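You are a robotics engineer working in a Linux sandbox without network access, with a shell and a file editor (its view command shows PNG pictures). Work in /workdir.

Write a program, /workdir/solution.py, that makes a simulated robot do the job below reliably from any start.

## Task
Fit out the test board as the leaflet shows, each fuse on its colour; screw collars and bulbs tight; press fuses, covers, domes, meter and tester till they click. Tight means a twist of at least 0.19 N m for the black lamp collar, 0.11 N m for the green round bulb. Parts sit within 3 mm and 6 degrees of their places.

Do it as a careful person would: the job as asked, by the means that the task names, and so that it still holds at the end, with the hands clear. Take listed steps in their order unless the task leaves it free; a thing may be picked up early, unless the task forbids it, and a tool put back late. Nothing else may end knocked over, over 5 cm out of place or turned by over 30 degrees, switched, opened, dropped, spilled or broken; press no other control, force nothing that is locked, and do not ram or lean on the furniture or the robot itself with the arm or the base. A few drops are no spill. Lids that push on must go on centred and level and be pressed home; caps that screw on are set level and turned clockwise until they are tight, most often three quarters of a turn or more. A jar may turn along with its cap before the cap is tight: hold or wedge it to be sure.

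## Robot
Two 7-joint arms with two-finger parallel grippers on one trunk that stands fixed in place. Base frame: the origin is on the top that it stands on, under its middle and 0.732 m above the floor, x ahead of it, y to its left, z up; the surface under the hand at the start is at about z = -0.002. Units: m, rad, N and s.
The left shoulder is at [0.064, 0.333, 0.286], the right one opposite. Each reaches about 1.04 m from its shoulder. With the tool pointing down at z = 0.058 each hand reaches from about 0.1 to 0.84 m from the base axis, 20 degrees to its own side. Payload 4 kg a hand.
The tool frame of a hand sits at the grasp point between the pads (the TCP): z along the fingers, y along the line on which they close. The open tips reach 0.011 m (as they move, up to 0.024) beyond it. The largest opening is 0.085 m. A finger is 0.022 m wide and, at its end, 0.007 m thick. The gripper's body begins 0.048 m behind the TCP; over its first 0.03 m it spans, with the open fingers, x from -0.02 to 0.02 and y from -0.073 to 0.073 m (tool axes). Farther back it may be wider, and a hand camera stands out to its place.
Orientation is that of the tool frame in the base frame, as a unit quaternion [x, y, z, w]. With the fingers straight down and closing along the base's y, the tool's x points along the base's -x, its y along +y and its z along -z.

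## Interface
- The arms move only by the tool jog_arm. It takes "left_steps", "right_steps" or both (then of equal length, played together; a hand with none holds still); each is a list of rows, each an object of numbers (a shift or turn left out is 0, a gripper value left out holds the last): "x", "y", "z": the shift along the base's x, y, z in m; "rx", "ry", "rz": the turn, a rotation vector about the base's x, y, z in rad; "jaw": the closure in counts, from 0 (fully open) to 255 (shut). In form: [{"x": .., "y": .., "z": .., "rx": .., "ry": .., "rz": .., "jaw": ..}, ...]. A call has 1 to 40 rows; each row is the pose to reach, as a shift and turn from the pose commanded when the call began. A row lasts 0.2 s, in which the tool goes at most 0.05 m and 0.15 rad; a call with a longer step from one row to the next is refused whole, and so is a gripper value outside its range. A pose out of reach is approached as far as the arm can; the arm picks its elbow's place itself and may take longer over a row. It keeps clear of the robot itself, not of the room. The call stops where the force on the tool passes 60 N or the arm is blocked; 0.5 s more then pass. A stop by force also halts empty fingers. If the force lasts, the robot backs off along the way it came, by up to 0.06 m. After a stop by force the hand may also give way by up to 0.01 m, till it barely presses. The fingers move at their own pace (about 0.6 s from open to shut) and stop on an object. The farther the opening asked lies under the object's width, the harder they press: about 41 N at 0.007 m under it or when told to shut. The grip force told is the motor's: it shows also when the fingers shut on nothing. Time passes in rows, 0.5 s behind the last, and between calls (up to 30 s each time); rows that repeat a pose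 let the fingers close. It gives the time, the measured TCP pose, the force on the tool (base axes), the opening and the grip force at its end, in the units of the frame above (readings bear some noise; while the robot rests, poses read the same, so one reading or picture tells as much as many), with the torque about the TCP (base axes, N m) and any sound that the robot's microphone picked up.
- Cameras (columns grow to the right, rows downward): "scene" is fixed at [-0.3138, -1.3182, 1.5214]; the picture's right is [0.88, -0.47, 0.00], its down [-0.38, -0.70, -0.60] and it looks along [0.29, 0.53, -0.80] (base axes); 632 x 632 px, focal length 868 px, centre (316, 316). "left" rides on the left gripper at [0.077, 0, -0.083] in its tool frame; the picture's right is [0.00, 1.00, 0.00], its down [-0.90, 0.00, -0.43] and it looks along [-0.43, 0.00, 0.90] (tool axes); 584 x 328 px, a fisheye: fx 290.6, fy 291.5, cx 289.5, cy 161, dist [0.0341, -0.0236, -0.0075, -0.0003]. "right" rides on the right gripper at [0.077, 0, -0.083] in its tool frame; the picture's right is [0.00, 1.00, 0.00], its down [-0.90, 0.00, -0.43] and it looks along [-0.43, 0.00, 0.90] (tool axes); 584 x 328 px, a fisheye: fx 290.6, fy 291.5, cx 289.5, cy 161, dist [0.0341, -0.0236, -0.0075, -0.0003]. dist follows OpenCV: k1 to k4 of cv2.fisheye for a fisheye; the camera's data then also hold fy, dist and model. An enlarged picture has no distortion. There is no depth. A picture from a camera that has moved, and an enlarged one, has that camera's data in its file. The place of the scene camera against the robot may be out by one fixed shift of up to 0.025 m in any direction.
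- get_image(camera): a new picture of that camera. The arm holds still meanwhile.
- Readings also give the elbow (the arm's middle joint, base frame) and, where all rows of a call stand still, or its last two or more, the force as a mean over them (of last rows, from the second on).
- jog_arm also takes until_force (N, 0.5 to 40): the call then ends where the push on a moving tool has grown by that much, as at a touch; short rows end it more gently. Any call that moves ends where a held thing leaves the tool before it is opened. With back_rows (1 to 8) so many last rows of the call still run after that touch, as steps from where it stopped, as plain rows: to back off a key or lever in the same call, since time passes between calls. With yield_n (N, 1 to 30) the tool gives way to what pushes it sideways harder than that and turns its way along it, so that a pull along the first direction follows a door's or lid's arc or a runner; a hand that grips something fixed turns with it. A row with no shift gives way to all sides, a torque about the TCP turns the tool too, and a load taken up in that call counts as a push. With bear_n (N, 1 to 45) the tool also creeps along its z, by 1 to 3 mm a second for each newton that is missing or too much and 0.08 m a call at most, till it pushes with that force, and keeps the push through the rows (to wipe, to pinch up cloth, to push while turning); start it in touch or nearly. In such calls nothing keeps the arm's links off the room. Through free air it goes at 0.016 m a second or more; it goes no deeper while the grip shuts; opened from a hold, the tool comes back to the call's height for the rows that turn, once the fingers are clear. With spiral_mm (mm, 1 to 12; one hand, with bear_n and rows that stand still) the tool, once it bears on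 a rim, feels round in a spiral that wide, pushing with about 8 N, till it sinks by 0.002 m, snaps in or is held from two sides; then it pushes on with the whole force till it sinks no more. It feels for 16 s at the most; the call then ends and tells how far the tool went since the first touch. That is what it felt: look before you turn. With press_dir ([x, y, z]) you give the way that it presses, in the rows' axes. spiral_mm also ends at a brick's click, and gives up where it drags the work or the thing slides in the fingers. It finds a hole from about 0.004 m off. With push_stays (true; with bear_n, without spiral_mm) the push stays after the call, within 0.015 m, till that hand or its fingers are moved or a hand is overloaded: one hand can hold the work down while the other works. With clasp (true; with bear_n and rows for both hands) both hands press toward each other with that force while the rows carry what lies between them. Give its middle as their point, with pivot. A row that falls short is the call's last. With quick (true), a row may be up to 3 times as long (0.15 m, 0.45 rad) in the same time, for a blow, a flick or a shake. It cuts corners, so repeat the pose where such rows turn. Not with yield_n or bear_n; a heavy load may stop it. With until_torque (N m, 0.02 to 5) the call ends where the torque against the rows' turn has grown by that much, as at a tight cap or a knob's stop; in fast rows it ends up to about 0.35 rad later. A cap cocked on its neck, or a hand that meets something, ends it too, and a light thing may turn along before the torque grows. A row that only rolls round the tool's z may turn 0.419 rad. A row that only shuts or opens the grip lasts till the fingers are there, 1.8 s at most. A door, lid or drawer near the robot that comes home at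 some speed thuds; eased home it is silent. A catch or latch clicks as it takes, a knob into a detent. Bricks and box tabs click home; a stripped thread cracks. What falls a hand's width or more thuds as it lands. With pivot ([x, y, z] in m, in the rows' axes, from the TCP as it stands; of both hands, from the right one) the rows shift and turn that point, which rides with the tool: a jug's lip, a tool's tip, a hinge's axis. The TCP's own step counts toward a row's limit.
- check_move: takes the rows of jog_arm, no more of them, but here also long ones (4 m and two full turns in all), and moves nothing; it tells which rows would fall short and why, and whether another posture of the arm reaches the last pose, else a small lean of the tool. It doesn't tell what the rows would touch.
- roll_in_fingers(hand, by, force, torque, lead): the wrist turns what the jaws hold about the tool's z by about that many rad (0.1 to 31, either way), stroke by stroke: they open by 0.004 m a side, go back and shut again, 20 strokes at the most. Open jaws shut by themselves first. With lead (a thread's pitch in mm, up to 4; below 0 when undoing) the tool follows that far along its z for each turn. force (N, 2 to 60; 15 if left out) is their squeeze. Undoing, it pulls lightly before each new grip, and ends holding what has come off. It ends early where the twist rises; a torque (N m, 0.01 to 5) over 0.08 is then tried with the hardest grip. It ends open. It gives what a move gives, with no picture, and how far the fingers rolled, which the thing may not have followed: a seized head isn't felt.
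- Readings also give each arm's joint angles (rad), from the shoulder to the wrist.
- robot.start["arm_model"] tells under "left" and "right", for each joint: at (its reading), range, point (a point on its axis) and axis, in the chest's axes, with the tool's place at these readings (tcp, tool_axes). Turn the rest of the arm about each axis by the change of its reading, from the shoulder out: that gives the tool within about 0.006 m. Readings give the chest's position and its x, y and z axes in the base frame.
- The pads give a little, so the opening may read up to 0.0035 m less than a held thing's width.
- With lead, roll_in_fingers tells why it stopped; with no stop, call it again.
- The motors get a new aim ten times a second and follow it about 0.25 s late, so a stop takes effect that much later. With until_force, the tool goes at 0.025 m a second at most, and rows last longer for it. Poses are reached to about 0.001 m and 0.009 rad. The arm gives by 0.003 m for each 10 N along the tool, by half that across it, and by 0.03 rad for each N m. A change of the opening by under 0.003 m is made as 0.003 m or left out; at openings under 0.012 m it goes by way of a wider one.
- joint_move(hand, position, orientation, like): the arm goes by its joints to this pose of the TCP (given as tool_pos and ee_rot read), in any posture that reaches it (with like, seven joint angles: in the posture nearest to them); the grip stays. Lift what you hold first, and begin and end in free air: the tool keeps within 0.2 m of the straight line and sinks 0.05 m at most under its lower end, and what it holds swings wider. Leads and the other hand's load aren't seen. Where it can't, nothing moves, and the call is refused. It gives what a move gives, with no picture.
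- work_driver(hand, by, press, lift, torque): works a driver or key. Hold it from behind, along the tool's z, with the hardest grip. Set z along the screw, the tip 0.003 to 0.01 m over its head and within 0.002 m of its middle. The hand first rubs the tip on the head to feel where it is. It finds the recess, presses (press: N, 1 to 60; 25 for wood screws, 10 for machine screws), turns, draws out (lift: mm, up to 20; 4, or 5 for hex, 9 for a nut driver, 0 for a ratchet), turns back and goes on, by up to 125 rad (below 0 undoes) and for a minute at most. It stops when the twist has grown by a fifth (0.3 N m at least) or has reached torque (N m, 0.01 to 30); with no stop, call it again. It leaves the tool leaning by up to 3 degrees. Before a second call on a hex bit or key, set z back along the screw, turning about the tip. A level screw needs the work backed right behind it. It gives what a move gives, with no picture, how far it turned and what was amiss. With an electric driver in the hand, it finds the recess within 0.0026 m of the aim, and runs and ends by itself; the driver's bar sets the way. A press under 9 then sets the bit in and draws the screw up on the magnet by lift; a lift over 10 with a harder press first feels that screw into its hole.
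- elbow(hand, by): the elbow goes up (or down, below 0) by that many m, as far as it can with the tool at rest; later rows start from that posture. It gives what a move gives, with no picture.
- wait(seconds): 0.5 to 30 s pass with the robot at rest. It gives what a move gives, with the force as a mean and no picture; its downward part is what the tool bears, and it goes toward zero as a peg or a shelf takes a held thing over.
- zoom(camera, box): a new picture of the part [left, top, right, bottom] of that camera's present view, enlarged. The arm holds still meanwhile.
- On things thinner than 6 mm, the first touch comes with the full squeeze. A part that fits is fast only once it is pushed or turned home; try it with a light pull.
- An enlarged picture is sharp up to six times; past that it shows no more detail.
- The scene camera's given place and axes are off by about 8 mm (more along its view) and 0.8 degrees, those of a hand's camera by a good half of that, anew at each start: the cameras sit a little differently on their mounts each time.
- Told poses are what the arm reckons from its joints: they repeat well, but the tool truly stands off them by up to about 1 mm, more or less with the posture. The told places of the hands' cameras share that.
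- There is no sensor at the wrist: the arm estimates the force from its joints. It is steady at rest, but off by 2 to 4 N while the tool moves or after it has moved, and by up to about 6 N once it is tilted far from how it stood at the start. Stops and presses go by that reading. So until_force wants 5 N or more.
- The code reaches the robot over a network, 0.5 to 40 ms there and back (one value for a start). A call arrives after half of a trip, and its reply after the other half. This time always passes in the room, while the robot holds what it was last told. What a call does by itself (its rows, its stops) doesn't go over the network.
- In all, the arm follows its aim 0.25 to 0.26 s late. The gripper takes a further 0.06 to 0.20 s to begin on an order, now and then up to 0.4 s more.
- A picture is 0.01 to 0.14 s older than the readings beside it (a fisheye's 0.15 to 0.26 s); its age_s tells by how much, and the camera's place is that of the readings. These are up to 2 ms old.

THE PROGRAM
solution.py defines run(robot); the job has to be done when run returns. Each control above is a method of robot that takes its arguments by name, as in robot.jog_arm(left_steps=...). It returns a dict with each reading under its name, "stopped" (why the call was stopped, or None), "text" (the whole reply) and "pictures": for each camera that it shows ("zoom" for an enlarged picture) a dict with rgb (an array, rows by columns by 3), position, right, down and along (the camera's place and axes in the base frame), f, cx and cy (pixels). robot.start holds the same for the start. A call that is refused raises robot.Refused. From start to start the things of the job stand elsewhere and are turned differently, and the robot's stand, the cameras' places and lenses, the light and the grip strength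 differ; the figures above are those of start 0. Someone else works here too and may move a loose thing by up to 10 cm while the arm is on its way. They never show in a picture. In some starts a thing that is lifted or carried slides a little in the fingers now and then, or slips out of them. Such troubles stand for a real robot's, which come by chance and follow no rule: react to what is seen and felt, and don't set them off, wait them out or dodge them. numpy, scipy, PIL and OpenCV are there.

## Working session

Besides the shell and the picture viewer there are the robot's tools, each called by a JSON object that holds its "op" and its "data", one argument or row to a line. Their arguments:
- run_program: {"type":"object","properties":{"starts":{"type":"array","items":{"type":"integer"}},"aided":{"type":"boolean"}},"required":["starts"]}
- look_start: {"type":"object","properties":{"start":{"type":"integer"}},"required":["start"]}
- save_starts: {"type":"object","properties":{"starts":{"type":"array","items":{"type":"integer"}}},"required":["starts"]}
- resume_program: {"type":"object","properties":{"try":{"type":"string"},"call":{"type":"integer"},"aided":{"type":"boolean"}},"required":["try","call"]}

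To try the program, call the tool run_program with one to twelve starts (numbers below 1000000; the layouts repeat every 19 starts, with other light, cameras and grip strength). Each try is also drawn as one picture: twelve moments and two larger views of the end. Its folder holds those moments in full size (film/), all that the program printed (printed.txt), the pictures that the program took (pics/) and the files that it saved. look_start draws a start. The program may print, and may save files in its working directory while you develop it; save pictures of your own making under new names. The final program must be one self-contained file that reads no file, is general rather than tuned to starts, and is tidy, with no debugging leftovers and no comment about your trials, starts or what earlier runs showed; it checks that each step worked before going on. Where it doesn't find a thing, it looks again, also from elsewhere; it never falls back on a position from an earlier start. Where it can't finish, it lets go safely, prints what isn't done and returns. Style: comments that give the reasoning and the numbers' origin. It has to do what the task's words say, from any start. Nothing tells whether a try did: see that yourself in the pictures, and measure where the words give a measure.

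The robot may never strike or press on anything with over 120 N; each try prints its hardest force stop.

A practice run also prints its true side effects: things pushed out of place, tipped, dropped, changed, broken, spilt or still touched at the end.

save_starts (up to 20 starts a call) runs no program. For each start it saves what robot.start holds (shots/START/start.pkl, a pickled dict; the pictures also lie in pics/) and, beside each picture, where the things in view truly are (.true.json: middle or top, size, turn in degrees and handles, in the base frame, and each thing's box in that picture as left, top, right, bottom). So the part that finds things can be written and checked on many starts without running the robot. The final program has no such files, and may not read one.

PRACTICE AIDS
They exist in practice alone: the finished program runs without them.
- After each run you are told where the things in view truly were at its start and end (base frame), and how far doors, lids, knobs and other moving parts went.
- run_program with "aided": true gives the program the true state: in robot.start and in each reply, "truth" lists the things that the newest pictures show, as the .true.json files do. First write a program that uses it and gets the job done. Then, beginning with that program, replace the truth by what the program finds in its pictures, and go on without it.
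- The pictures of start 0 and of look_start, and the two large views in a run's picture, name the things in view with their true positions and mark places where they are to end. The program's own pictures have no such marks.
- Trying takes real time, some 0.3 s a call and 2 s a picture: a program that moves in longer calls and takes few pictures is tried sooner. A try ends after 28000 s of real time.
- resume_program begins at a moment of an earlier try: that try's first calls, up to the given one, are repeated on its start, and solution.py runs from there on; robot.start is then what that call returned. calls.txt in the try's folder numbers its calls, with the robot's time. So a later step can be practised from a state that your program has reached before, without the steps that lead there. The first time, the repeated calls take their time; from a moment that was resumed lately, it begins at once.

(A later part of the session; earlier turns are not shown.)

```bash
cd /workdir && wc -l src/*.py && cat src/85_job.py
```

```text
   85 src/00_head.py
  140 src/10_shape.py
  133 src/15_things.py
  181 src/20_view.py
  123 src/30_body.py
  129 src/40_arm.py
  120 src/45_kinds.py
  188 src/50_world.py
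   71 src/60_moves.py
  111 src/65_setup.py
  179 src/70_finding.py
  155 src/80_handling.py
  252 src/85_job.py
 1867 total


# ----------------------------------------------------------------------------
# Fitting the parts to the board
# ----------------------------------------------------------------------------

THREAD = 4 * MM  # a collar or a bulb sinks by this much while it is screwed home


def seat_in_view(world, view, seat):
    """A seat's pose as this very view has it, which cancels what is left of the arm's and the camera's errors."""
    pose, support = search(BOARD, [view.without(world.board)], world.board.pose,
                           (0.002, 0.002, 0.001, 0.002, 0.002, 0.005), 2.5 * MM, 0.6, seat.pose, tries=8)
    trace("  board", round(support, 2), ((pose - world.board.pose) @ seat.pose)[:3, 3] * 1e3)
    if support < 0.4:
        raise Setback("the board does not look as it should")
    return pose @ seat.pose


def nearest_alike(part, pose):
    return max(part.kind.alike(pose), key=lambda alike: alike[:3, 1] @ part.pose[:3, 1])


def insert(world, part, seat, put):
    """Bring a held part over its seat, line it up by sight and lower it till it bears."""
    arm = part.arm
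    travel(world, arm, put.joints, raised(put.part_pose @ put.hold.pose, HOVER))
    for attempt in range(5):
        view = world.view(arm, put.part_pose[:3, 3], 0.1)
        check_hold(view, part)
        tool = nearest_alike(part, seat_in_view(world, view, seat)) @ inverse(part.in_hand)
        if world.cramp(tool, part.hold, part, spare=0.0) == np.inf:
            raise Setback(f"the {part.kind.name} has slid too far in the fingers")
        if attempt:
            arm.creep(raised(tool, -2 * MM))
            trace("  lowered", (arm.pose - tool)[:3, 3] * 1e3)
            if arm.pose[2, 3] - tool[2, 3] < seat.inside:
                return
        arm.line(raised(tool, seat.entry + 5 * MM))
    raise Setback(f"the {part.kind.name} does not go in")


def press(arm, forces):
    """Push down, harder each time, till something clicks."""
    for force in forces:
        if not arm.clicked:
            arm.bear_down(force)
    arm.bear_down(6)  # eases the arm's spring before the next move


def press_on_top(arm, part):
    """From over a part, press it with the finger tips, which cannot slide past it as a grip does."""
    gap = 16 * MM if part.kind is DOME else 0.0  # astride the switch's toggle
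    top = carry(part.pose, part.shape.high[2] * UP)
    tool = frame(top, arm.aim[:3, :3]) @ shift(z=3 * MM - tip_reach(gap))
    arm.fingers(gap)
    arm.line(raised(tool, 25 * MM))
    arm.creep(tool)
    press(arm, (30, 40, 52))  # push fits take up to 45 N, and the reading may be 6 N off
    arm.line(raised(arm.aim, HOVER))


def get_over(world, seat):
    """Bring open fingers straight down round the part that stands on a seat, and return their arm."""
    part, upright = seat.part, seat.kind.holds[0]
    takes = [world.reach(arm, upright, part, part.pose) for arm in world.arms]
    if not any(takes):
        raise Setback(f"no hand gets straight over the {part.kind.name}")
    take = min(filter(None, takes), key=lambda take: take.cost + take.arm.parked)
    arm, part.pose = take.arm, take.part_pose
    travel(world, arm, take.joints, raised(part.pose @ upright.pose, HOVER))
    arm.fingers(upright.opening)
    for height in (0.03, THREAD):
        view = world.view(arm, part.middle, 0.1)
        arm.creep(raised(nearest_alike(part, seat_in_view(world, view, seat)) @ upright.pose, height))
    return arm


def catch_thread(arm):
    """A thread takes a part only at its start, past which a crooked one sinks: lift it till it holds, or set it anew."""
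    arm.fingers(0.0)
    home = raised(arm.aim, -THREAD)
    if not arm.creep(raised(home, 4 * THREAD)):
        arm.creep(home)


def screw(world, seat):
    """Screw down the part on a seat, with an upright hand. Returns whether it took the seat's twist."""
    part = seat.part
    if part.arm and angle_between(part.arm.pose[:3, 2], -UP) > 2 * DEG:
        let_go(part)
    if not part.arm:
        part.pose = raised(world.board.pose @ seat.pose, THREAD)
        seat.arm = get_over(world, seat)
        catch_thread(seat.arm)
    arm, part.arm = seat.arm, None
    tight = arm.roll(seat.twist)
    arm.fingers(max(arm.opening, part.kind.holds[0].opening))
    arm.line(raised(arm.aim, HOVER))
    return tight


def sits_well(world, seat, slack):
    """Whether a look finds the part within the task's 3 mm and 6 degrees of its place, with some slack in height."""
    part = seat.part
    view = world.view(seat.arm, part.middle, 0.1)
    place = raised(nearest_alike(part, seat_in_view(world, view, seat)), slack)
    beneath = [other for other in world.parts if apart(other.pose, place) < 0.02]
    part.pose, support = search(part.shape, [view.without(part, *beneath)], place,
                                (0.002, 0.002, 0.001 + slack, 0.03, 0.03, 0.1), 3 * MM, 0.8, tries=10)
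    off = step_between(place, part.pose)
    trace("  inspect", round(support, 2), off * 1e3)
    turned = off[3:5] if part.kind.turns == ROUND else off[3:]
    return is_seen(part, support) and np.linalg.norm(off[:3]) < 3 * MM + slack and np.linalg.norm(turned) < 5 * DEG


def choose(world, seats):
    """The next move toward filling one of these seats: the part, the plan, and the seat (None for a regrip)."""
    held, goals = world.load(*world.arms), {seat: world.board.pose @ seat.pose for seat in seats}
    takes = {held: as_held(held)} if held else {
        part: reaches(world, part, part.pose) for part in world.loose() if any(s.kind is part.kind for s in seats)}
    pairs = [(part, seat) for part in takes for seat in seats if seat.kind is part.kind and all(
        other is part or other.distance(carry(goals[seat], part.shape.spot), MM) >= MM for other in world.loose())]
    best, most = None, np.inf
    for part, seat in pairs:
        # A part is offered to a seat that has refused it only after the others, and with a fresh grip.
        penalty = np.inf if held and part.offers[seat] else 5 * part.offers[seat]
        if part.kind is SWITCH and part.pose[2, 2] < 0.7:  # its screws, which have to line up, do not show
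            continue
        if plan := penalty < most and plan_move(world, part, takes[part], goals[seat], most - penalty):
            best, most = (part, plan, seat), plan.cost + penalty - 0.2
    for part, seat in sorted(pairs, key=lambda pair: (not takes[pair[0]], pair[0].offers[pair[1]])):
        if not best and (plan := plan_regrip(world, part, takes[part] or rough_reaches(world, part),
                                             reaches(world, part, goals[seat])[:30])):
            best = part, plan, None
    if not best:
        for part in [] if held else takes:  # they may have been misjudged
            world.lose(part)
        raise Setback(f"no {seats[0].kind.name} can be got at")
    return best


def bring(world, seats):
    """Make the next move toward filling one of these seats. Returns the seat if it now has its part."""
    part, (_, take, put), seat = choose(world, seats)
    trace("==", part.kind.name, take.arm.hand, "lean", round(angle_between(put.hold.pose[:3, 2], -UP) / DEG), "cost",
          round(take.cost, 2), round(put.cost, 2), "to", seat and seat.pose[:2, 3] * 1e3)
    arm = take.arm
    if not part.arm:
        pick(world, part, take)
    if seat is None:
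        return lay_down(world, part, put)
    arm.clicked = False
    part.offers[seat] += 1
    insert(world, part, seat, put)
    if seat.clicks:
        press(arm, (22, 32))  # the grip holds no more
    # Covers look alike, but each suits only one fuse.
    if part.kind is COVER and not arm.clicked and any(not part.offers[other] for other in seats):
        raise Setback("this cover belongs on another fuse")
    seat.part, seat.arm, part.fitted = part, arm, True
    return seat


def finish(world, seat):
    """Make a part fast, let go of it and check it. One that is not in its place counts as loose again."""
    part, tight = seat.part, seat.twist and screw(world, seat)
    if part.arm:
        let_go(part)
        if seat.clicks and not seat.arm.clicked:
            press_on_top(seat.arm, part)
    slack = THREAD if seat.twist and not tight else 0.0
    if not (seat.arm.clicked if seat.clicks else sits_well(world, seat, slack)):
        if not tight:
            seat.part, part.fitted, part.askew = None, False, True
        if not tight and part.kind is BULB:  # only a fresh search tells which way it points
            world.lose(part)
        raise Setback(f"the {part.kind.name} does not sit as it should")
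    if slack:
        raise Setback(f"the {part.kind.name} is not tight yet")
    part.pose, seat.done = nearest_alike(part, world.board.pose @ seat.pose), True


def regroup(world):
    """Strike off a part that has left the fingers, and bring up a hand that a setback has left low."""
    for arm in world.arms:
        if part := world.load(arm):
            arm.fingers(0.0)
            if arm.opening < part.hold.width - 6 * MM:
                part.pose = arm.pose @ part.in_hand
                world.lose(part)
                trace("NOTE lost", part.kind.name, arm.pose[:3, 3] * 1e3)
        if arm.pose[2, 3] < world.bench + 0.13 and world.way_room(arm, arm.joints, arm.joints) < 8 * MM:
            arm.line(raised(arm.aim, HOVER))


def fit_out(world, step):
    """Fill the seats of one of the leaflet's steps."""
    for _ in range(8 + 8 * len(step)):
        seats = [seat for seat in step if not seat.done]
        kinds = {seat.kind for seat in seats}
        try:
            regroup(world)
            if not world.load(*world.arms):
                hunt(world, kinds, 2 * SURVEY)
            seat = next((seat for seat in seats if seat.part), None)
            if not seat and not any(part.kind in kinds and not part.fitted for part in world.parts):
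                break
            if seat := seat or bring(world, seats):
                finish(world, seat)
        except (Setback, world.arms[0].robot.Refused) as setback:
            print(f"Trying again: {setback}")
            trace("SETBACK", setback)
        checkpoint(world)
        if all(seat.done for seat in step):
            return
    raise Setback(f"a {seats[0].kind.name} could not be found or fitted")


def withdraw(world):
    """Lay down what is still held, and park both hands."""
    for _ in range(3):
        with suppress(Setback, world.arms[0].robot.Refused):
            regroup(world)
            part = world.load(*world.arms)
            if plan := part and plan_regrip(world, part, as_held(part), []):
                lay_down(world, part, plan.put)
            for arm in world.arms:
                park(world, arm)
            return


def run(robot):
    world = World(robot)
    try:
        for arm in world.arms:
            draw_in(arm)
        find_board(world)
        for arm in world.arms:
            calibrate(world, arm)
        world.steps = leaflet_steps(read_colours(world))
        find_fixtures(world)
        hunt(world, KINDS, SURVEY)
        checkpoint(world)
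        for step in world.steps:
            fit_out(world, step)
    except (Setback, robot.Refused) as setback:
        print(f"Giving up: {setback}")
        trace("NOTE giving up", setback)
    withdraw(world)
    undone = [seat.kind.name for step in world.steps for seat in step if not seat.done]
    print(f"Not done: {', '.join(undone)}" if undone else "The board is fitted out.")
```

```bash
cd /workdir && cat src/80_handling.py
```

```text
# ----------------------------------------------------------------------------
# Picking parts up and laying them down
# ----------------------------------------------------------------------------

Plan = namedtuple("Plan", "cost take put")


def reaches(world, part, pose, holds=None):
    """Every arm and hold that gets at a part in this pose, the easiest first."""
    found = []
    for hold, arm in itertools.product(holds or part.kind.holds, world.arms):
        if reach := world.reach(arm, hold, part, pose):
            extra = hold.cost + 0.7 * arm.parked + part.tries[arm] + part.tries[hold[1:]]
            found.append(reach._replace(cost=reach.cost + extra))
    return sorted(found, key=lambda reach: reach.cost)


def rough_reaches(world, part):
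    """A few ways to get hold of a part that lies in a corner, well enough to lift it out."""
    found = []
    for skew in np.arange(0.05, 0.75, 0.02):
        if len(found) < 4:
            found += reaches(world, part, part.pose, part.kind.rough_holds(part.pose, skew))
    return sorted(found, key=lambda reach: reach.cost)


def as_held(part):
    """The hold that a hand has on a part now, in the form that reaches() gives."""
    return [Reach(0, part.arm, part.hold._replace(pose=inverse(part.in_hand)), part.pose, None)]


def plan_move(world, part, takes, goal, most=np.inf):
    """The easiest way to put a part at a goal after one of these takes; None if all cost more than most."""
    best = None
    for take in takes:
        if put := world.reach(take.arm, take.hold, part, goal, most - take.cost):
            best = Plan(take.cost + put.cost, take, put)
            most = best.cost - 0.2
    return best


def free_spots(world, part):
    """Roomy places on the bench in easy reach where the part has not been laid before, the best first."""
    rated = []
    for spot in world.cells[25:-25:10, 20:-50:10].reshape(-1, 3):
        away = min(np.linalg.norm((spot - shoulder)[:2]) for shoulder in SHOULDER.values())
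        room = world.room(spot[None] + 10 * MM * UP, 0.12, part)
        if room > part.shape.radius and all(np.linalg.norm(spot - old) > 0.07 for old in part.trail[-4:]):
            rated.append((abs(away - 0.42) + 0.15 * np.linalg.norm(spot - part.middle) - 4 * room, spot))
    spots = []
    for _, spot in sorted(rated, key=lambda item: item[0]):
        if all(np.linalg.norm(spot - other) > 0.15 for other in spots):
            spots.append(spot)
    return spots[:7]


def plan_regrip(world, part, takes, last_holds):
    """A move that lays a part on a free place, as upright as it can, where one of the last holds then suits.

    Where none does, the place is best where it can be taken from nearest its top, to turn it up further.
    """
    next_holds = last_holds + [Reach(8 + 20 * angle_between(hold.pose[:3, 2], -UP), arm, hold, None, None)
                               for hold in part.kind.holds for arm in world.arms]
    spots, best, lies = free_spots(world, part), None, list(part.kind.rests)
    if part.kind is DOME:  # it cannot lie on its side, but tips upright from 55 degrees; the camera needs the 15 mm
        lies.insert(1, raised(laid(part.shape, turn(y=55 * DEG)), 15 * MM))
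    for lie in lies:
        for spot, yaw in itertools.product(spots, np.arange(0, 360, 30) * DEG):
            place, most = frame(spot) @ turn(z=yaw) @ lie, best.cost - 0.3 if best else np.inf
            first = plan_move(world, part, takes, place, most)
            if second := first and plan_move(world, part, next_holds, place, most - first.cost):
                best = first._replace(cost=first.cost + second.cost)
        if best:
            return best


def grip(world, part, arm, hold):
    """From over a part, go down round it, looking twice on the way, as it may have been moved."""
    for height in (0.035, 0.0):
        view = world.view(arm, part.middle, 0.07).without(part)
        support = settle(view, part, 2 * MM, 6 * MM)
        trace("  settle", round(support, 2), part.middle * 1e3)
        if support < 0.5:
            world.lose(part)
            raise Setback(f"the {part.kind.name} is not where it was")
        tool = part.pose @ hold.pose
        if world.cramp(tool, hold, part, spare=0.0) == np.inf:
            raise Setback(f"there is no room round the {part.kind.name}")
        if np.linalg.norm((tool - arm.pose)[:2, 3]) > 2 * MM or angle_between(tool[:3, 1], arm.pose[:3, 1]) > 3 * DEG:
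            arm.line(raised(tool, arm.pose[2, 3] - tool[2, 3]))
        arm.creep(raised(tool, height))
        if apart(arm.pose, raised(tool, height)) > 3 * MM:
            raise Setback(f"the fingers met something on the way down to the {part.kind.name}")
    arm.fingers(0.0)
    if not hold.width - 4.5 * MM < arm.opening < hold.opening - 7.5 * MM:  # the pads give by up to 3.5 mm
        arm.fingers(hold.opening)
        raise Setback(f"the fingers did not close on the {part.kind.name}")
    part.arm, part.hold, part.in_hand = arm, hold, inverse(arm.pose) @ part.pose


def pick(world, part, take):
    arm, part.pose = take.arm, take.part_pose
    part.tries.update((arm, take.hold[1:]))
    arm.fingers(take.hold.opening)
    travel(world, arm, take.joints, raised(part.pose @ take.hold.pose, HOVER))
    observe(world, arm, part.middle, 0.16)
    if part not in world.parts:
        raise Setback(f"the {part.kind.name} has been moved")
    grip(world, part, arm, take.hold)
    part.tries.clear()
    arm.line(raised(arm.aim, HOVER))


def is_seen(part, support):
    """Whether enough of a part's edges were found. Two thirds of a bulb's are its globe's, which fits any way up."""
    return support > (0.75 if part.kind is BULB else 0.45)


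def check_hold(view, part):
    """Measure how a part sits in the fingers, in which it may have slid or turned."""
    pinch = part.hold.pose @ shift(z=tip_reach(part.hold.width) - PINCH_DEPTH * MM)
    roll = 0.08 if part.kind is SWITCH else 0.01  # it is round, but its screws have to line up
    part.pose, support = search(part.shape, [view.without(part)], part.pose, (0.003, 0.0004, 0.003, roll, 0.1, roll),
                                3 * MM, 0.78, pinch, tries=20)
    trace("  in hand", round(support, 2), step_between(part.pose @ part.hold.pose, part.arm.pose) * 1e3)
    if not is_seen(part, support):
        raise Setback(f"the {part.kind.name} does not sit in the fingers as it should")
    part.in_hand = inverse(part.arm.pose) @ part.pose


def let_go(part):
    arm, part.arm = part.arm, None
    part.pose = arm.pose @ part.in_hand
    arm.fingers(part.hold.opening)
    arm.line(raised(arm.aim, HOVER))


def lay_down(world, part, put):
    """Set a held part on the bench, after a look that the place is still free."""
    arm = part.arm
    travel(world, arm, put.joints, raised(put.part_pose @ put.hold.pose, HOVER))
    view, _ = observe(world, arm, put.part_pose[:3, 3], 0.16)
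    if world.room(carry(put.part_pose, part.shape.spot), 5 * MM, part) < 5 * MM:
        raise Setback("the free place has been taken")
    with suppress(Setback):
        check_hold(view, part)
    tool = put.part_pose @ inverse(part.in_hand)
    arm.line(raised(tool, 0.03))
    arm.creep(raised(tool, -1 * MM))
    let_go(part)
    part.trail.append(put.part_pose[:3, 3])
    world.lose(part)  # it may topple or roll
    observe(world, arm, part.middle, 0.16)
```

```bash
cd /workdir && cat src/70_finding.py src/50_world.py
```

```text
# ----------------------------------------------------------------------------
# Finding the loose parts
# ----------------------------------------------------------------------------

SLIDES = np.array([(x, y, 0) for x in range(-24, 25, 2) for y in range(-24, 25, 2) if np.hypot(x, y) < 26]) * MM
RECOGNISED = 0.6  # the right shape reaches a likeness of 0.7 or more, a wrong one seldom 0.5
SURVEY = 8  # so many looks show the whole bench from more than one side
FEW = 3  # with no more kinds missing than this, the slow search for fallen parts is worth its time


def share_in_sight(view, body):
    return view.sees(carry(body.pose, body.shape.spot[::7])).mean()


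def settle(view, part, *reaches):
    """Fit a loose part to a view, with the reach that does best, and return the share of its edges found.

    Unless it lies askew, it only slides and turns on the bench.
    """
    doubt = (0.006, 0.006, 0.008, 0.15, 0.15, 0.2) if part.askew else (0.006, 0.006, 0.0003, 0.003, 0.003, 0.2)
    anchor = inverse(part.pose) @ frame(part.middle)
    rough = [fit(part.shape, [view], part.pose, doubt, reach, anchor)[0] for reach in reaches]
    part.pose, support = max((fit(part.shape, [view], pose, doubt, 2 * MM, anchor) for pose in rough),
                             key=lambda found: found[1])
    return support


def attitudes(kind, effort):
    """Ways that a part may lie: as it was laid out (0), fallen over (1), or leaning on something (2)."""
    if effort < 2:
        lies = kind.rests[1:] if effort else kind.rests[:1]
    else:
        lies = [laid(kind.shape, turn(y=tilt) @ turn(z=side)) for tilt in np.arange(10, 180, 23) * DEG
                for side in np.arange(0, 2 * np.pi / kind.turns, 25 * DEG / np.sin(tilt))]
    return [turn(z=yaw) @ pose for pose in lies
            for yaw in np.arange(0, 360 / (kind.turns if abs(pose[2, 2]) > 0.999 else 1), 15) * DEG]


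def footings(world, view, pixel):
    """The heights on which a part seen at this pixel may lie askew: bench or board, or something taller behind it."""
    for height in np.arange(80, 20, -4) * MM:
        if world.room(view.on_plane(pixel, world.bench + height + 15 * MM)[None], 15 * MM) < 15 * MM:
            return BOARD_TOP / 2 * MM, height
    return (BOARD_TOP / 2 * MM,)


def identify(world, view, spot, kinds, effort):
    """The part of one of these kinds that a close view shows near a spot, and its likeness."""
    scale, pixel, tints = view.scale_at(spot), view.project(spot), view.tints
    view, clear = view.toward(spot), view.without(*view.blockers)
    down, across = np.gradient(view.blurred(1.3 * MM * scale), 1 / (scale * MM), axis=(0, 1))
    contrast = np.dstack([np.sum(a * b, 2) for a, b in ((across, across), (2 * across, down), (down, down))])
    near = np.hypot(*(np.indices(down.shape[:2])[::-1] - pixel[:, None, None])) < 0.035 * scale
    best, best_likeness = None, 0.0
    for kind, footing in itertools.product(kinds, footings(world, view, pixel) if effort == 2 else (0,)):
        if tints[kind.colour][near].sum() < 150 * (scale * MM) ** 2:  # a quarter of a fuse's band
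            continue
        guesses = []
        for attitude in attitudes(kind, effort):
            # Slide the shape's picture about and keep the place where edges and colours agree best.
            height = Body(kind.shape, attitude).middle[2]
            middle = view.on_plane(pixel, world.bench + footing + height)
            pose = frame(middle - height * UP) @ attitude
            _, pixels, normals = clear.edge_samples(kind.shape, pose, 150)
            if len(pixels) > 8:
                offsets = view.project(middle + SLIDES) - pixel
                slope = np.einsum("esk,ek->es", sample(contrast, pixels[:, None] + offsets),
                                  normals[:, [0, 0, 1]] * normals[:, [0, 1, 1]])
                match = np.mean(slope / (slope + 0.05 ** 2), 0) * (0.2 + clear.colour_match(kind.shape, pose, offsets))
                guesses.append((match.max(), frame(SLIDES[match.argmax()]) @ pose))
        for _, pose in sorted(guesses, key=lambda guess: -guess[0])[:4 * (1 + effort)]:
            part = Part(kind, pose, askew=effort == 2)
            found = settle(view, part, 5 * MM)
            found *= min(0.4 + 0.8 * view.colour_match(part.shape, part.pose)[0], 1)  # glints may spoil a quarter
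            if found > best_likeness and share_in_sight(view, part) > 0.7 and world.has_place_for(part):
                best, best_likeness = part, found
    return best, best_likeness


def oddness(world, view):
    """Which cells of the bench a view shows, and which of these differ from the wood round them."""
    seen = view.sees(world.cells.reshape(-1, 3)).reshape(world.cells.shape[:2])
    seen = cv2.erode(seen.astype(np.uint8), np.ones((3, 3))) > 0
    # Shade tinges the wood in step with its darkness. With that taken out, bare wood varies by a third of a unit.
    hues = sample(view.hues, view.project(world.cells))
    hues = (hues + hues[..., 2:] * (0.045, -0.07, 0)) / (0.08, 0.06, 1)
    hues = np.where(seen[..., None], hues - np.median(hues[seen], 0), 0) if seen.any() else 0 * hues
    wood = cv2.medianBlur(np.clip(20 * hues + 128, 0, 255).astype(np.uint8), 31) / 20 - 6.4
    return seen, seen & (np.linalg.norm(hues - wood, axis=2) > 1)


def recognise(world, arm, spot, efforts):
    """Take a close look at a spot, and note the part that lies there, if any."""
    view = world.view(arm, spot, 0.09).without(*world.low_fixtures())
    best, best_likeness = None, RECOGNISED
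    for effort in efforts:
        # Odd attitudes are tried only for what is missing, and have to fit better: they fit more by chance.
        kinds = world.lacking() if effort else world.unfitted()
        if best_likeness > 0.72:  # the kind is sure, but a cover has the same outline upside down
            kinds = [best.kind] if effort == 1 else []
        part, found = identify(world, view, spot, kinds, effort)
        trace("  identify", effort, part and part.kind.name, round(found, 2), spot * 1e3)
        if found - 0.04 * effort > best_likeness:
            best, best_likeness = part, found - 0.04 * effort
    if best:
        if best.kind in FUSES.values():  # it is the same all round its axis, so any side can count as its top
            axis = shift(z=FUSE_AXIS * MM)
            best.pose = best.pose @ axis @ turn(x=np.arctan2(-best.pose[2, 1], best.pose[2, 2])) @ inverse(axis)
        world.add(best)
        trace("FOUND", best.kind.name, best.middle * 1e3, round(angle_between(best.pose[:3, 2], UP) / DEG), best.askew)
    return best


def observe(world, arm, target, radius):
    """Bring the list of loose parts up to date round a point. Returns the view and the cells that it shows."""
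    view = world.view(arm, target, radius)
    for part in world.loose():
        open_view = view.without(part)
        if share_in_sight(open_view, part) > 0.7 and settle(open_view, copy.copy(part), 5 * MM) < 0.35:
            trace("GONE", part.kind.name, part.middle * 1e3)
            world.lose(part)
            view = open_view
    tried = np.zeros(world.cells.shape[:2], bool)
    while True:
        seen, odd = oddness(world, view)
        # Smoothing over 12 mm leaves little of the gaps between the planks, and a peak on each thing.
        lumps = cv2.GaussianBlur(np.float32(odd), (0, 0), 12 * MM / CELL) * ~tried
        if lumps.max() < 0.45:
            break
        cell = world.cells.reshape(-1, 3)[lumps.argmax()]
        spot = view.on_plane(view.project(cell), world.bench + 18 * MM)
        part = recognise(world, arm, spot, (0, 1, 2) if len(world.lacking()) <= FEW else (0,))
        tried |= np.linalg.norm(world.cells - cell, axis=2) < (0.02 if part else 0.04)
        view.blockers += [part] if part else []
    return view, seen


def comb(world, arm, view):
    """Look for missing parts on the board and the rack, where their colour shows most. Returns the cells seen."""
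    cells, low = world.cells + 0.03 * UP, world.low_fixtures()
    over = world.covered(low)

    def in_sight(*ignored):
        return over & view.without(*low, *ignored).sees(cells.reshape(-1, 3)).reshape(over.shape)

    for kind in world.lacking():
        tinted = sample(np.float32(view.tints[kind.colour]), view.project(cells))
        tinted *= in_sight(*[part for part in world.parts if part.kind.colour != kind.colour])  # it may lie on these
        lumps = cv2.GaussianBlur(tinted, (0, 0), 10 * MM / CELL)
        while lumps.max() > 0.2 and kind in world.lacking():
            spot = cells.reshape(-1, 3)[lumps.argmax()]
            lumps[np.linalg.norm(cells - spot, axis=2) < 0.035] = 0
            recognise(world, arm, spot, (2,))
    return in_sight()


def hunt(world, kinds, looks):
    """Look the bench over, each time from elsewhere, till no part of these kinds is missing."""
    promise = np.ones(world.cells.shape[:2], np.float32)  # how likely a look at each cell is to find something
    for part in world.lost.values():
        promise += 20 * np.exp(-np.sum((world.cells - part.middle)[..., :2] ** 2, 2) / 0.12 ** 2)
    for look in range(looks):
        if not set(kinds) & set(world.lacking()):
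            return
        if look == SURVEY:  # what is missing may have been taken for another part
            world.parts, promise = [part for part in world.parts if part not in world.loose()], np.ones_like(promise)
        worth = promise * np.where(world.covered(world.fixtures + world.parts), 0.15, 1)
        target = world.cells.reshape(-1, 3)[np.argmax(worth * cv2.GaussianBlur(
            worth, (0, 0), 0.12 / CELL, borderType=cv2.BORDER_CONSTANT))]
        promise[np.linalg.norm(world.cells - target, axis=2) < 0.1] *= 0.5
        trace("hunt", look, carry(inverse(world.board.pose), target) * 1e3, [kind.name for kind in world.lacking()])
        with suppress(Setback):
            arm = look_at(world, target, OVERVIEW, next(world.swivels))
            view, seen = observe(world, arm, target, 0.45)
            if len(world.lacking()) <= FEW and np.linalg.norm(target - world.board.middle) < 0.3:
                seen |= comb(world, arm, view)
            promise[seen] *= 0.1


# ----------------------------------------------------------------------------
# What is where, and how a hand can get at it
# ----------------------------------------------------------------------------

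BOARD, RACK, LEAFLET = Shape(board_solids(), 2), Shape(rack_solids(), 2), Shape(leaflet_solids(), 6)
WALL, OTHER_WORK, PADS = Shape(wall_solids(), 12), Shape(other_work_solids(), 50), Shape(pad_solids(), 1)
HOVER = 0.07  # a lift that takes the tips, or a held part, over everything that lies on the bench
TALLEST = 0.05  # what lies on the bench is lower than this, and may have been moved
CELL = 4 * MM
Reach = namedtuple("Reach", "cost arm hold part_pose joints")  # the joints are those at the hover height


class Part(Body):
    def __init__(self, kind, pose, askew=False):
        super().__init__(kind.shape, pose)
        self.kind, self.askew, self.fitted = kind, askew, False
        self.tries = Counter()  # per arm and per hold, so that what has failed is not just repeated
        self.offers, self.trail = Counter(), []  # how often it was offered to each seat, and where it was laid down
        self.arm = self.hold = self.in_hand = None  # who holds it, how, and its pose in that tool's frame


class World:
    def __init__(self, robot):
        self.arms = [Arm(robot, hand) for hand in HANDS]
        self.board, self.lost = None, {}  # of each kind, the part that went missing last
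        self.swivels = itertools.cycle((0, 0, 0, 1.5, -1.5, 0.7, -0.7))  # so that no search repeats an earlier one
        self.wall = Body(WALL, shift(0.52))  # till the real one is found, the hands stay this near
        self.bench = 0.0  # its height is within a centimetre of this till the board is found
        self.fixtures, self.parts = [Body(stand_shape(), np.eye(4)), self.wall], []
        self.steps = leaflet_steps(FUSES)

    def cells(self):
        """A grid over the work area: the bench's depth, and 0.6 m or so to each side of the board."""
        x, y = np.meshgrid(np.arange(-0.4, 0.425, CELL), np.arange(-0.605, 0.66, CELL), indexing="ij")
        return carry(self.board.pose, np.dstack([x, y, 0 * x]))

    def covered(self, bodies):
        """Which cells lie under these bodies."""
        under = [body.hides(self.cells.reshape(-1, 3), body.middle + 10 * UP) for body in bodies]
        return np.any(under, 0).reshape(self.cells.shape[:2])

    def lose(self, part):
        """Strike off a part that is not, or may not be, as it was thought to lie."""
        self.parts.remove(part)
        self.lost[part.kind] = part

    def add(self, part):
        """Note a part. If it has been found again, what was tried with it still counts."""
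        known = self.lost.pop(part.kind, part)
        part.tries, part.offers, part.trail = known.tries, known.offers, known.trail
        self.parts.append(part)

    def lacking(self):
        """The kinds of which fewer parts are known than the leaflet lists."""
        return [kind for kind in KINDS if sum(part.kind is kind for part in self.parts) < kind.count]

    def unfitted(self):
        """The kinds of which a part may still lie about."""
        return [kind for kind in KINDS if sum(part.kind is kind and part.fitted for part in self.parts) < kind.count]

    def loose(self):
        return [part for part in self.parts if not part.fitted and not part.arm]

    def low_fixtures(self):
        """What a part may come to lie on."""
        return [body for body in self.fixtures if body.shape in (BOARD, RACK)]

    def has_place_for(self, part):
        """Whether a part can rest so: on a seat of its own, or sunk into nothing and, if askew, leaning on something."""
        points, doubt = carry(part.pose, part.shape.spot), 8 * MM
        return (points[:, 2].min() > self.bench - doubt and self.room(part.middle[None], doubt) > 2 * MM
                and (not part.askew or self.room(points, doubt) < doubt)
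                or any(apart(self.board.pose @ seat.pose, part.pose) < 2 * doubt
                       for step in self.steps for seat in step if seat.kind is part.kind and not seat.part))

    def other(self, arm):
        return self.arms[1 - self.arms.index(arm)]

    def load(self, *arms):
        """The part that one of these arms holds, if any."""
        return next((part for part in self.parts if part.arm in arms), None)

    def view(self, arm, target, radius):
        if load := self.load(arm):
            load.pose = arm.pose @ load.in_hand
        blockers = arm.bodies() + self.other(arm).bodies() + self.fixtures + self.parts
        return View(arm.picture(target, radius), arm.mount_error, blockers)

    def room(self, points, limit, but=None, more=()):
        """How near the points come to anything that stands on the bench, up to limit."""
        low, high = points.min(0) - limit, points.max(0) + limit
        for body in [*self.fixtures, *self.parts, *more]:
            middle = body.middle
            if body is not but and np.linalg.norm(np.clip(middle, low, high) - middle) < body.shape.radius:
                limit = min(limit, body.distance(points, max(limit, 0)))
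        return limit

    def cramp(self, tool, hold, part, spare=1 * MM):
        """A cost for how closely things stand round a hand that is open over a part; inf if it has no room."""
        fingers, rest = (carry(tool, points) for points in hand_points(round(hold.opening / MM)))
        if fingers[:, 2].min() < self.bench + spare or rest[:, 2].min() < self.bench + 6 * spare:
            return np.inf
        cost = 0.0
        for points, least, ample in ((fingers, 2 * spare - 1 * MM, 6 * MM), (rest, 6 * spare, 30 * MM)):
            room = self.room(points, ample, part)
            if room < least:
                return np.inf
            cost += 1.5 * (1 - room / ample)
        return cost

    def reach(self, arm, hold, part, place, most=np.inf):
        """The easiest way for an arm to have this hold on a part at a place; None if all cost more than most."""
        options, best = [], None
        for pose in part.kind.alike(place) if most > 0 else ():
            tool = pose @ hold.pose
            slant = 3 * np.arccos(np.clip(-tool[2, 2], -1, 1)) + 6 * abs(tool[2, 1])
            if slant < min(most, 5.5) and tool[2, 2] < -0.3:
                joints, cost = posture(arm.hand, raised(tool, HOVER))
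                if joints is not None:
                    options.append(Reach(cost + slant + 0.1 * abs(joints[6]), arm, hold, pose, joints))
        for option in sorted(options, key=lambda option: option.cost):
            if option.cost >= most:
                break
            tool = option.part_pose @ hold.pose
            joints, cost = posture(arm.hand, tool, option.joints)
            if joints is not None and np.abs(joints - option.joints)[4:].max() < 0.8:
                cost += option.cost + self.cramp(tool, hold, part)
                if cost < most and self.can_come_down(option, joints, part):
                    best, most = option._replace(cost=cost), cost - 0.2
        return best

    def can_come_down(self, reach, low_joints, part):
        """Whether hand and arm have room from the hover height down, with the other arm parked."""
        other, tool = self.other(reach.arm), reach.part_pose @ reach.hold.pose
        forearm = np.vstack([carry(links(reach.arm.hand, joints)[1].pose, LINKS[1].spot)
                             for joints in (reach.joints, low_joints)])
        both = np.vstack([forearm, carry(raised(tool, HOVER), hand_points(round(FULLY_OPEN / MM))[1])])
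        return (self.room(forearm, 15 * MM) >= 15 * MM
                and all(link.distance(both, 15 * MM) >= 15 * MM for link in links(other.hand, other.park_joints))
                and all(self.cramp(raised(tool, HOVER * k / 3), reach.hold, part) < np.inf for k in (1, 2, 3)))

    def way_room(self, arm, start, end):
        """The least room, up to 25 mm, that hand, forearm and load have between two postures."""
        load, others, room = self.load(arm), self.other(arm).bodies(), 25 * MM
        riding = np.vstack(hand_points(round(arm.opening / MM)))[::3]
        if load:
            riding = np.vstack([riding, carry(load.in_hand, load.shape.spot[::10])])
        steps = np.linspace(start, end, int(np.abs(end - start).max() / 0.05) + 2)
        for joints in np.vstack([steps[k::4] for k in range(4)]):  # a blocked way shows early in coarse steps
            elbow, wrist, tool = arm_frames(arm.hand, joints)
            points = np.vstack([carry(tool, riding), carry(wrist @ shift(z=-FOREARM), LINKS[1].spot)])
            room = min(self.room(points, room, load, others), points[:, 2].min() - self.bench - TALLEST)
            if room <= 0:
                break
        return room

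    def route(self, arm, goal):
        """A clear way to a posture, as the postures to pass: straight, or else higher, or else by detours."""
        start = arm.joints
        needed = max(0.7 * min(self.way_room(arm, q, q) for q in (start, goal)), 1 * MM)

        def above(joints, height):
            return posture(arm.hand, raised(arm_frames(arm.hand, joints)[2], height), joints)[0]

        def clear(*way):
            return all(q is not None for q in way) and all(self.way_room(arm, *leg) >= needed for leg in zip(way, way[1:]))

        vias = [[]] + [[above(q, height) for q in ends]
                       for height in (0.05, 0.12, 0.25) for ends in ([start], [goal], [start, goal])]
        for via in vias:
            if clear(start, *via, goal):
                return [start, *via, goal]
        # Grow ways from both ends in turn, by ever wilder steps, till two of them can be joined.
        chance, these, those = np.random.default_rng(0), [[goal]], [[start]]
        for wildness in np.linspace(0.2, 0.9, 1000):
            these, those = those, these
            way = these[int(len(these) * chance.random() ** 2)]
            via = way[-1] + chance.random() * (those[0][0] - way[-1]) + wildness * chance.normal(size=7)
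            via = np.clip(via, 0.15 - JOINT_LIMIT, JOINT_LIMIT - 0.15)
            if via[3] > 0.3 and clear(way[-1], via):  # the elbow stays bent
                these.append([*way, via])
                rest = min(those, key=lambda other: np.linalg.norm(other[-1] - via))
                if clear(via, rest[-1]):
                    return (these[-1] + rest[::-1])[::1 if way[0] is start else -1]
        raise Setback("no clear way there")
```

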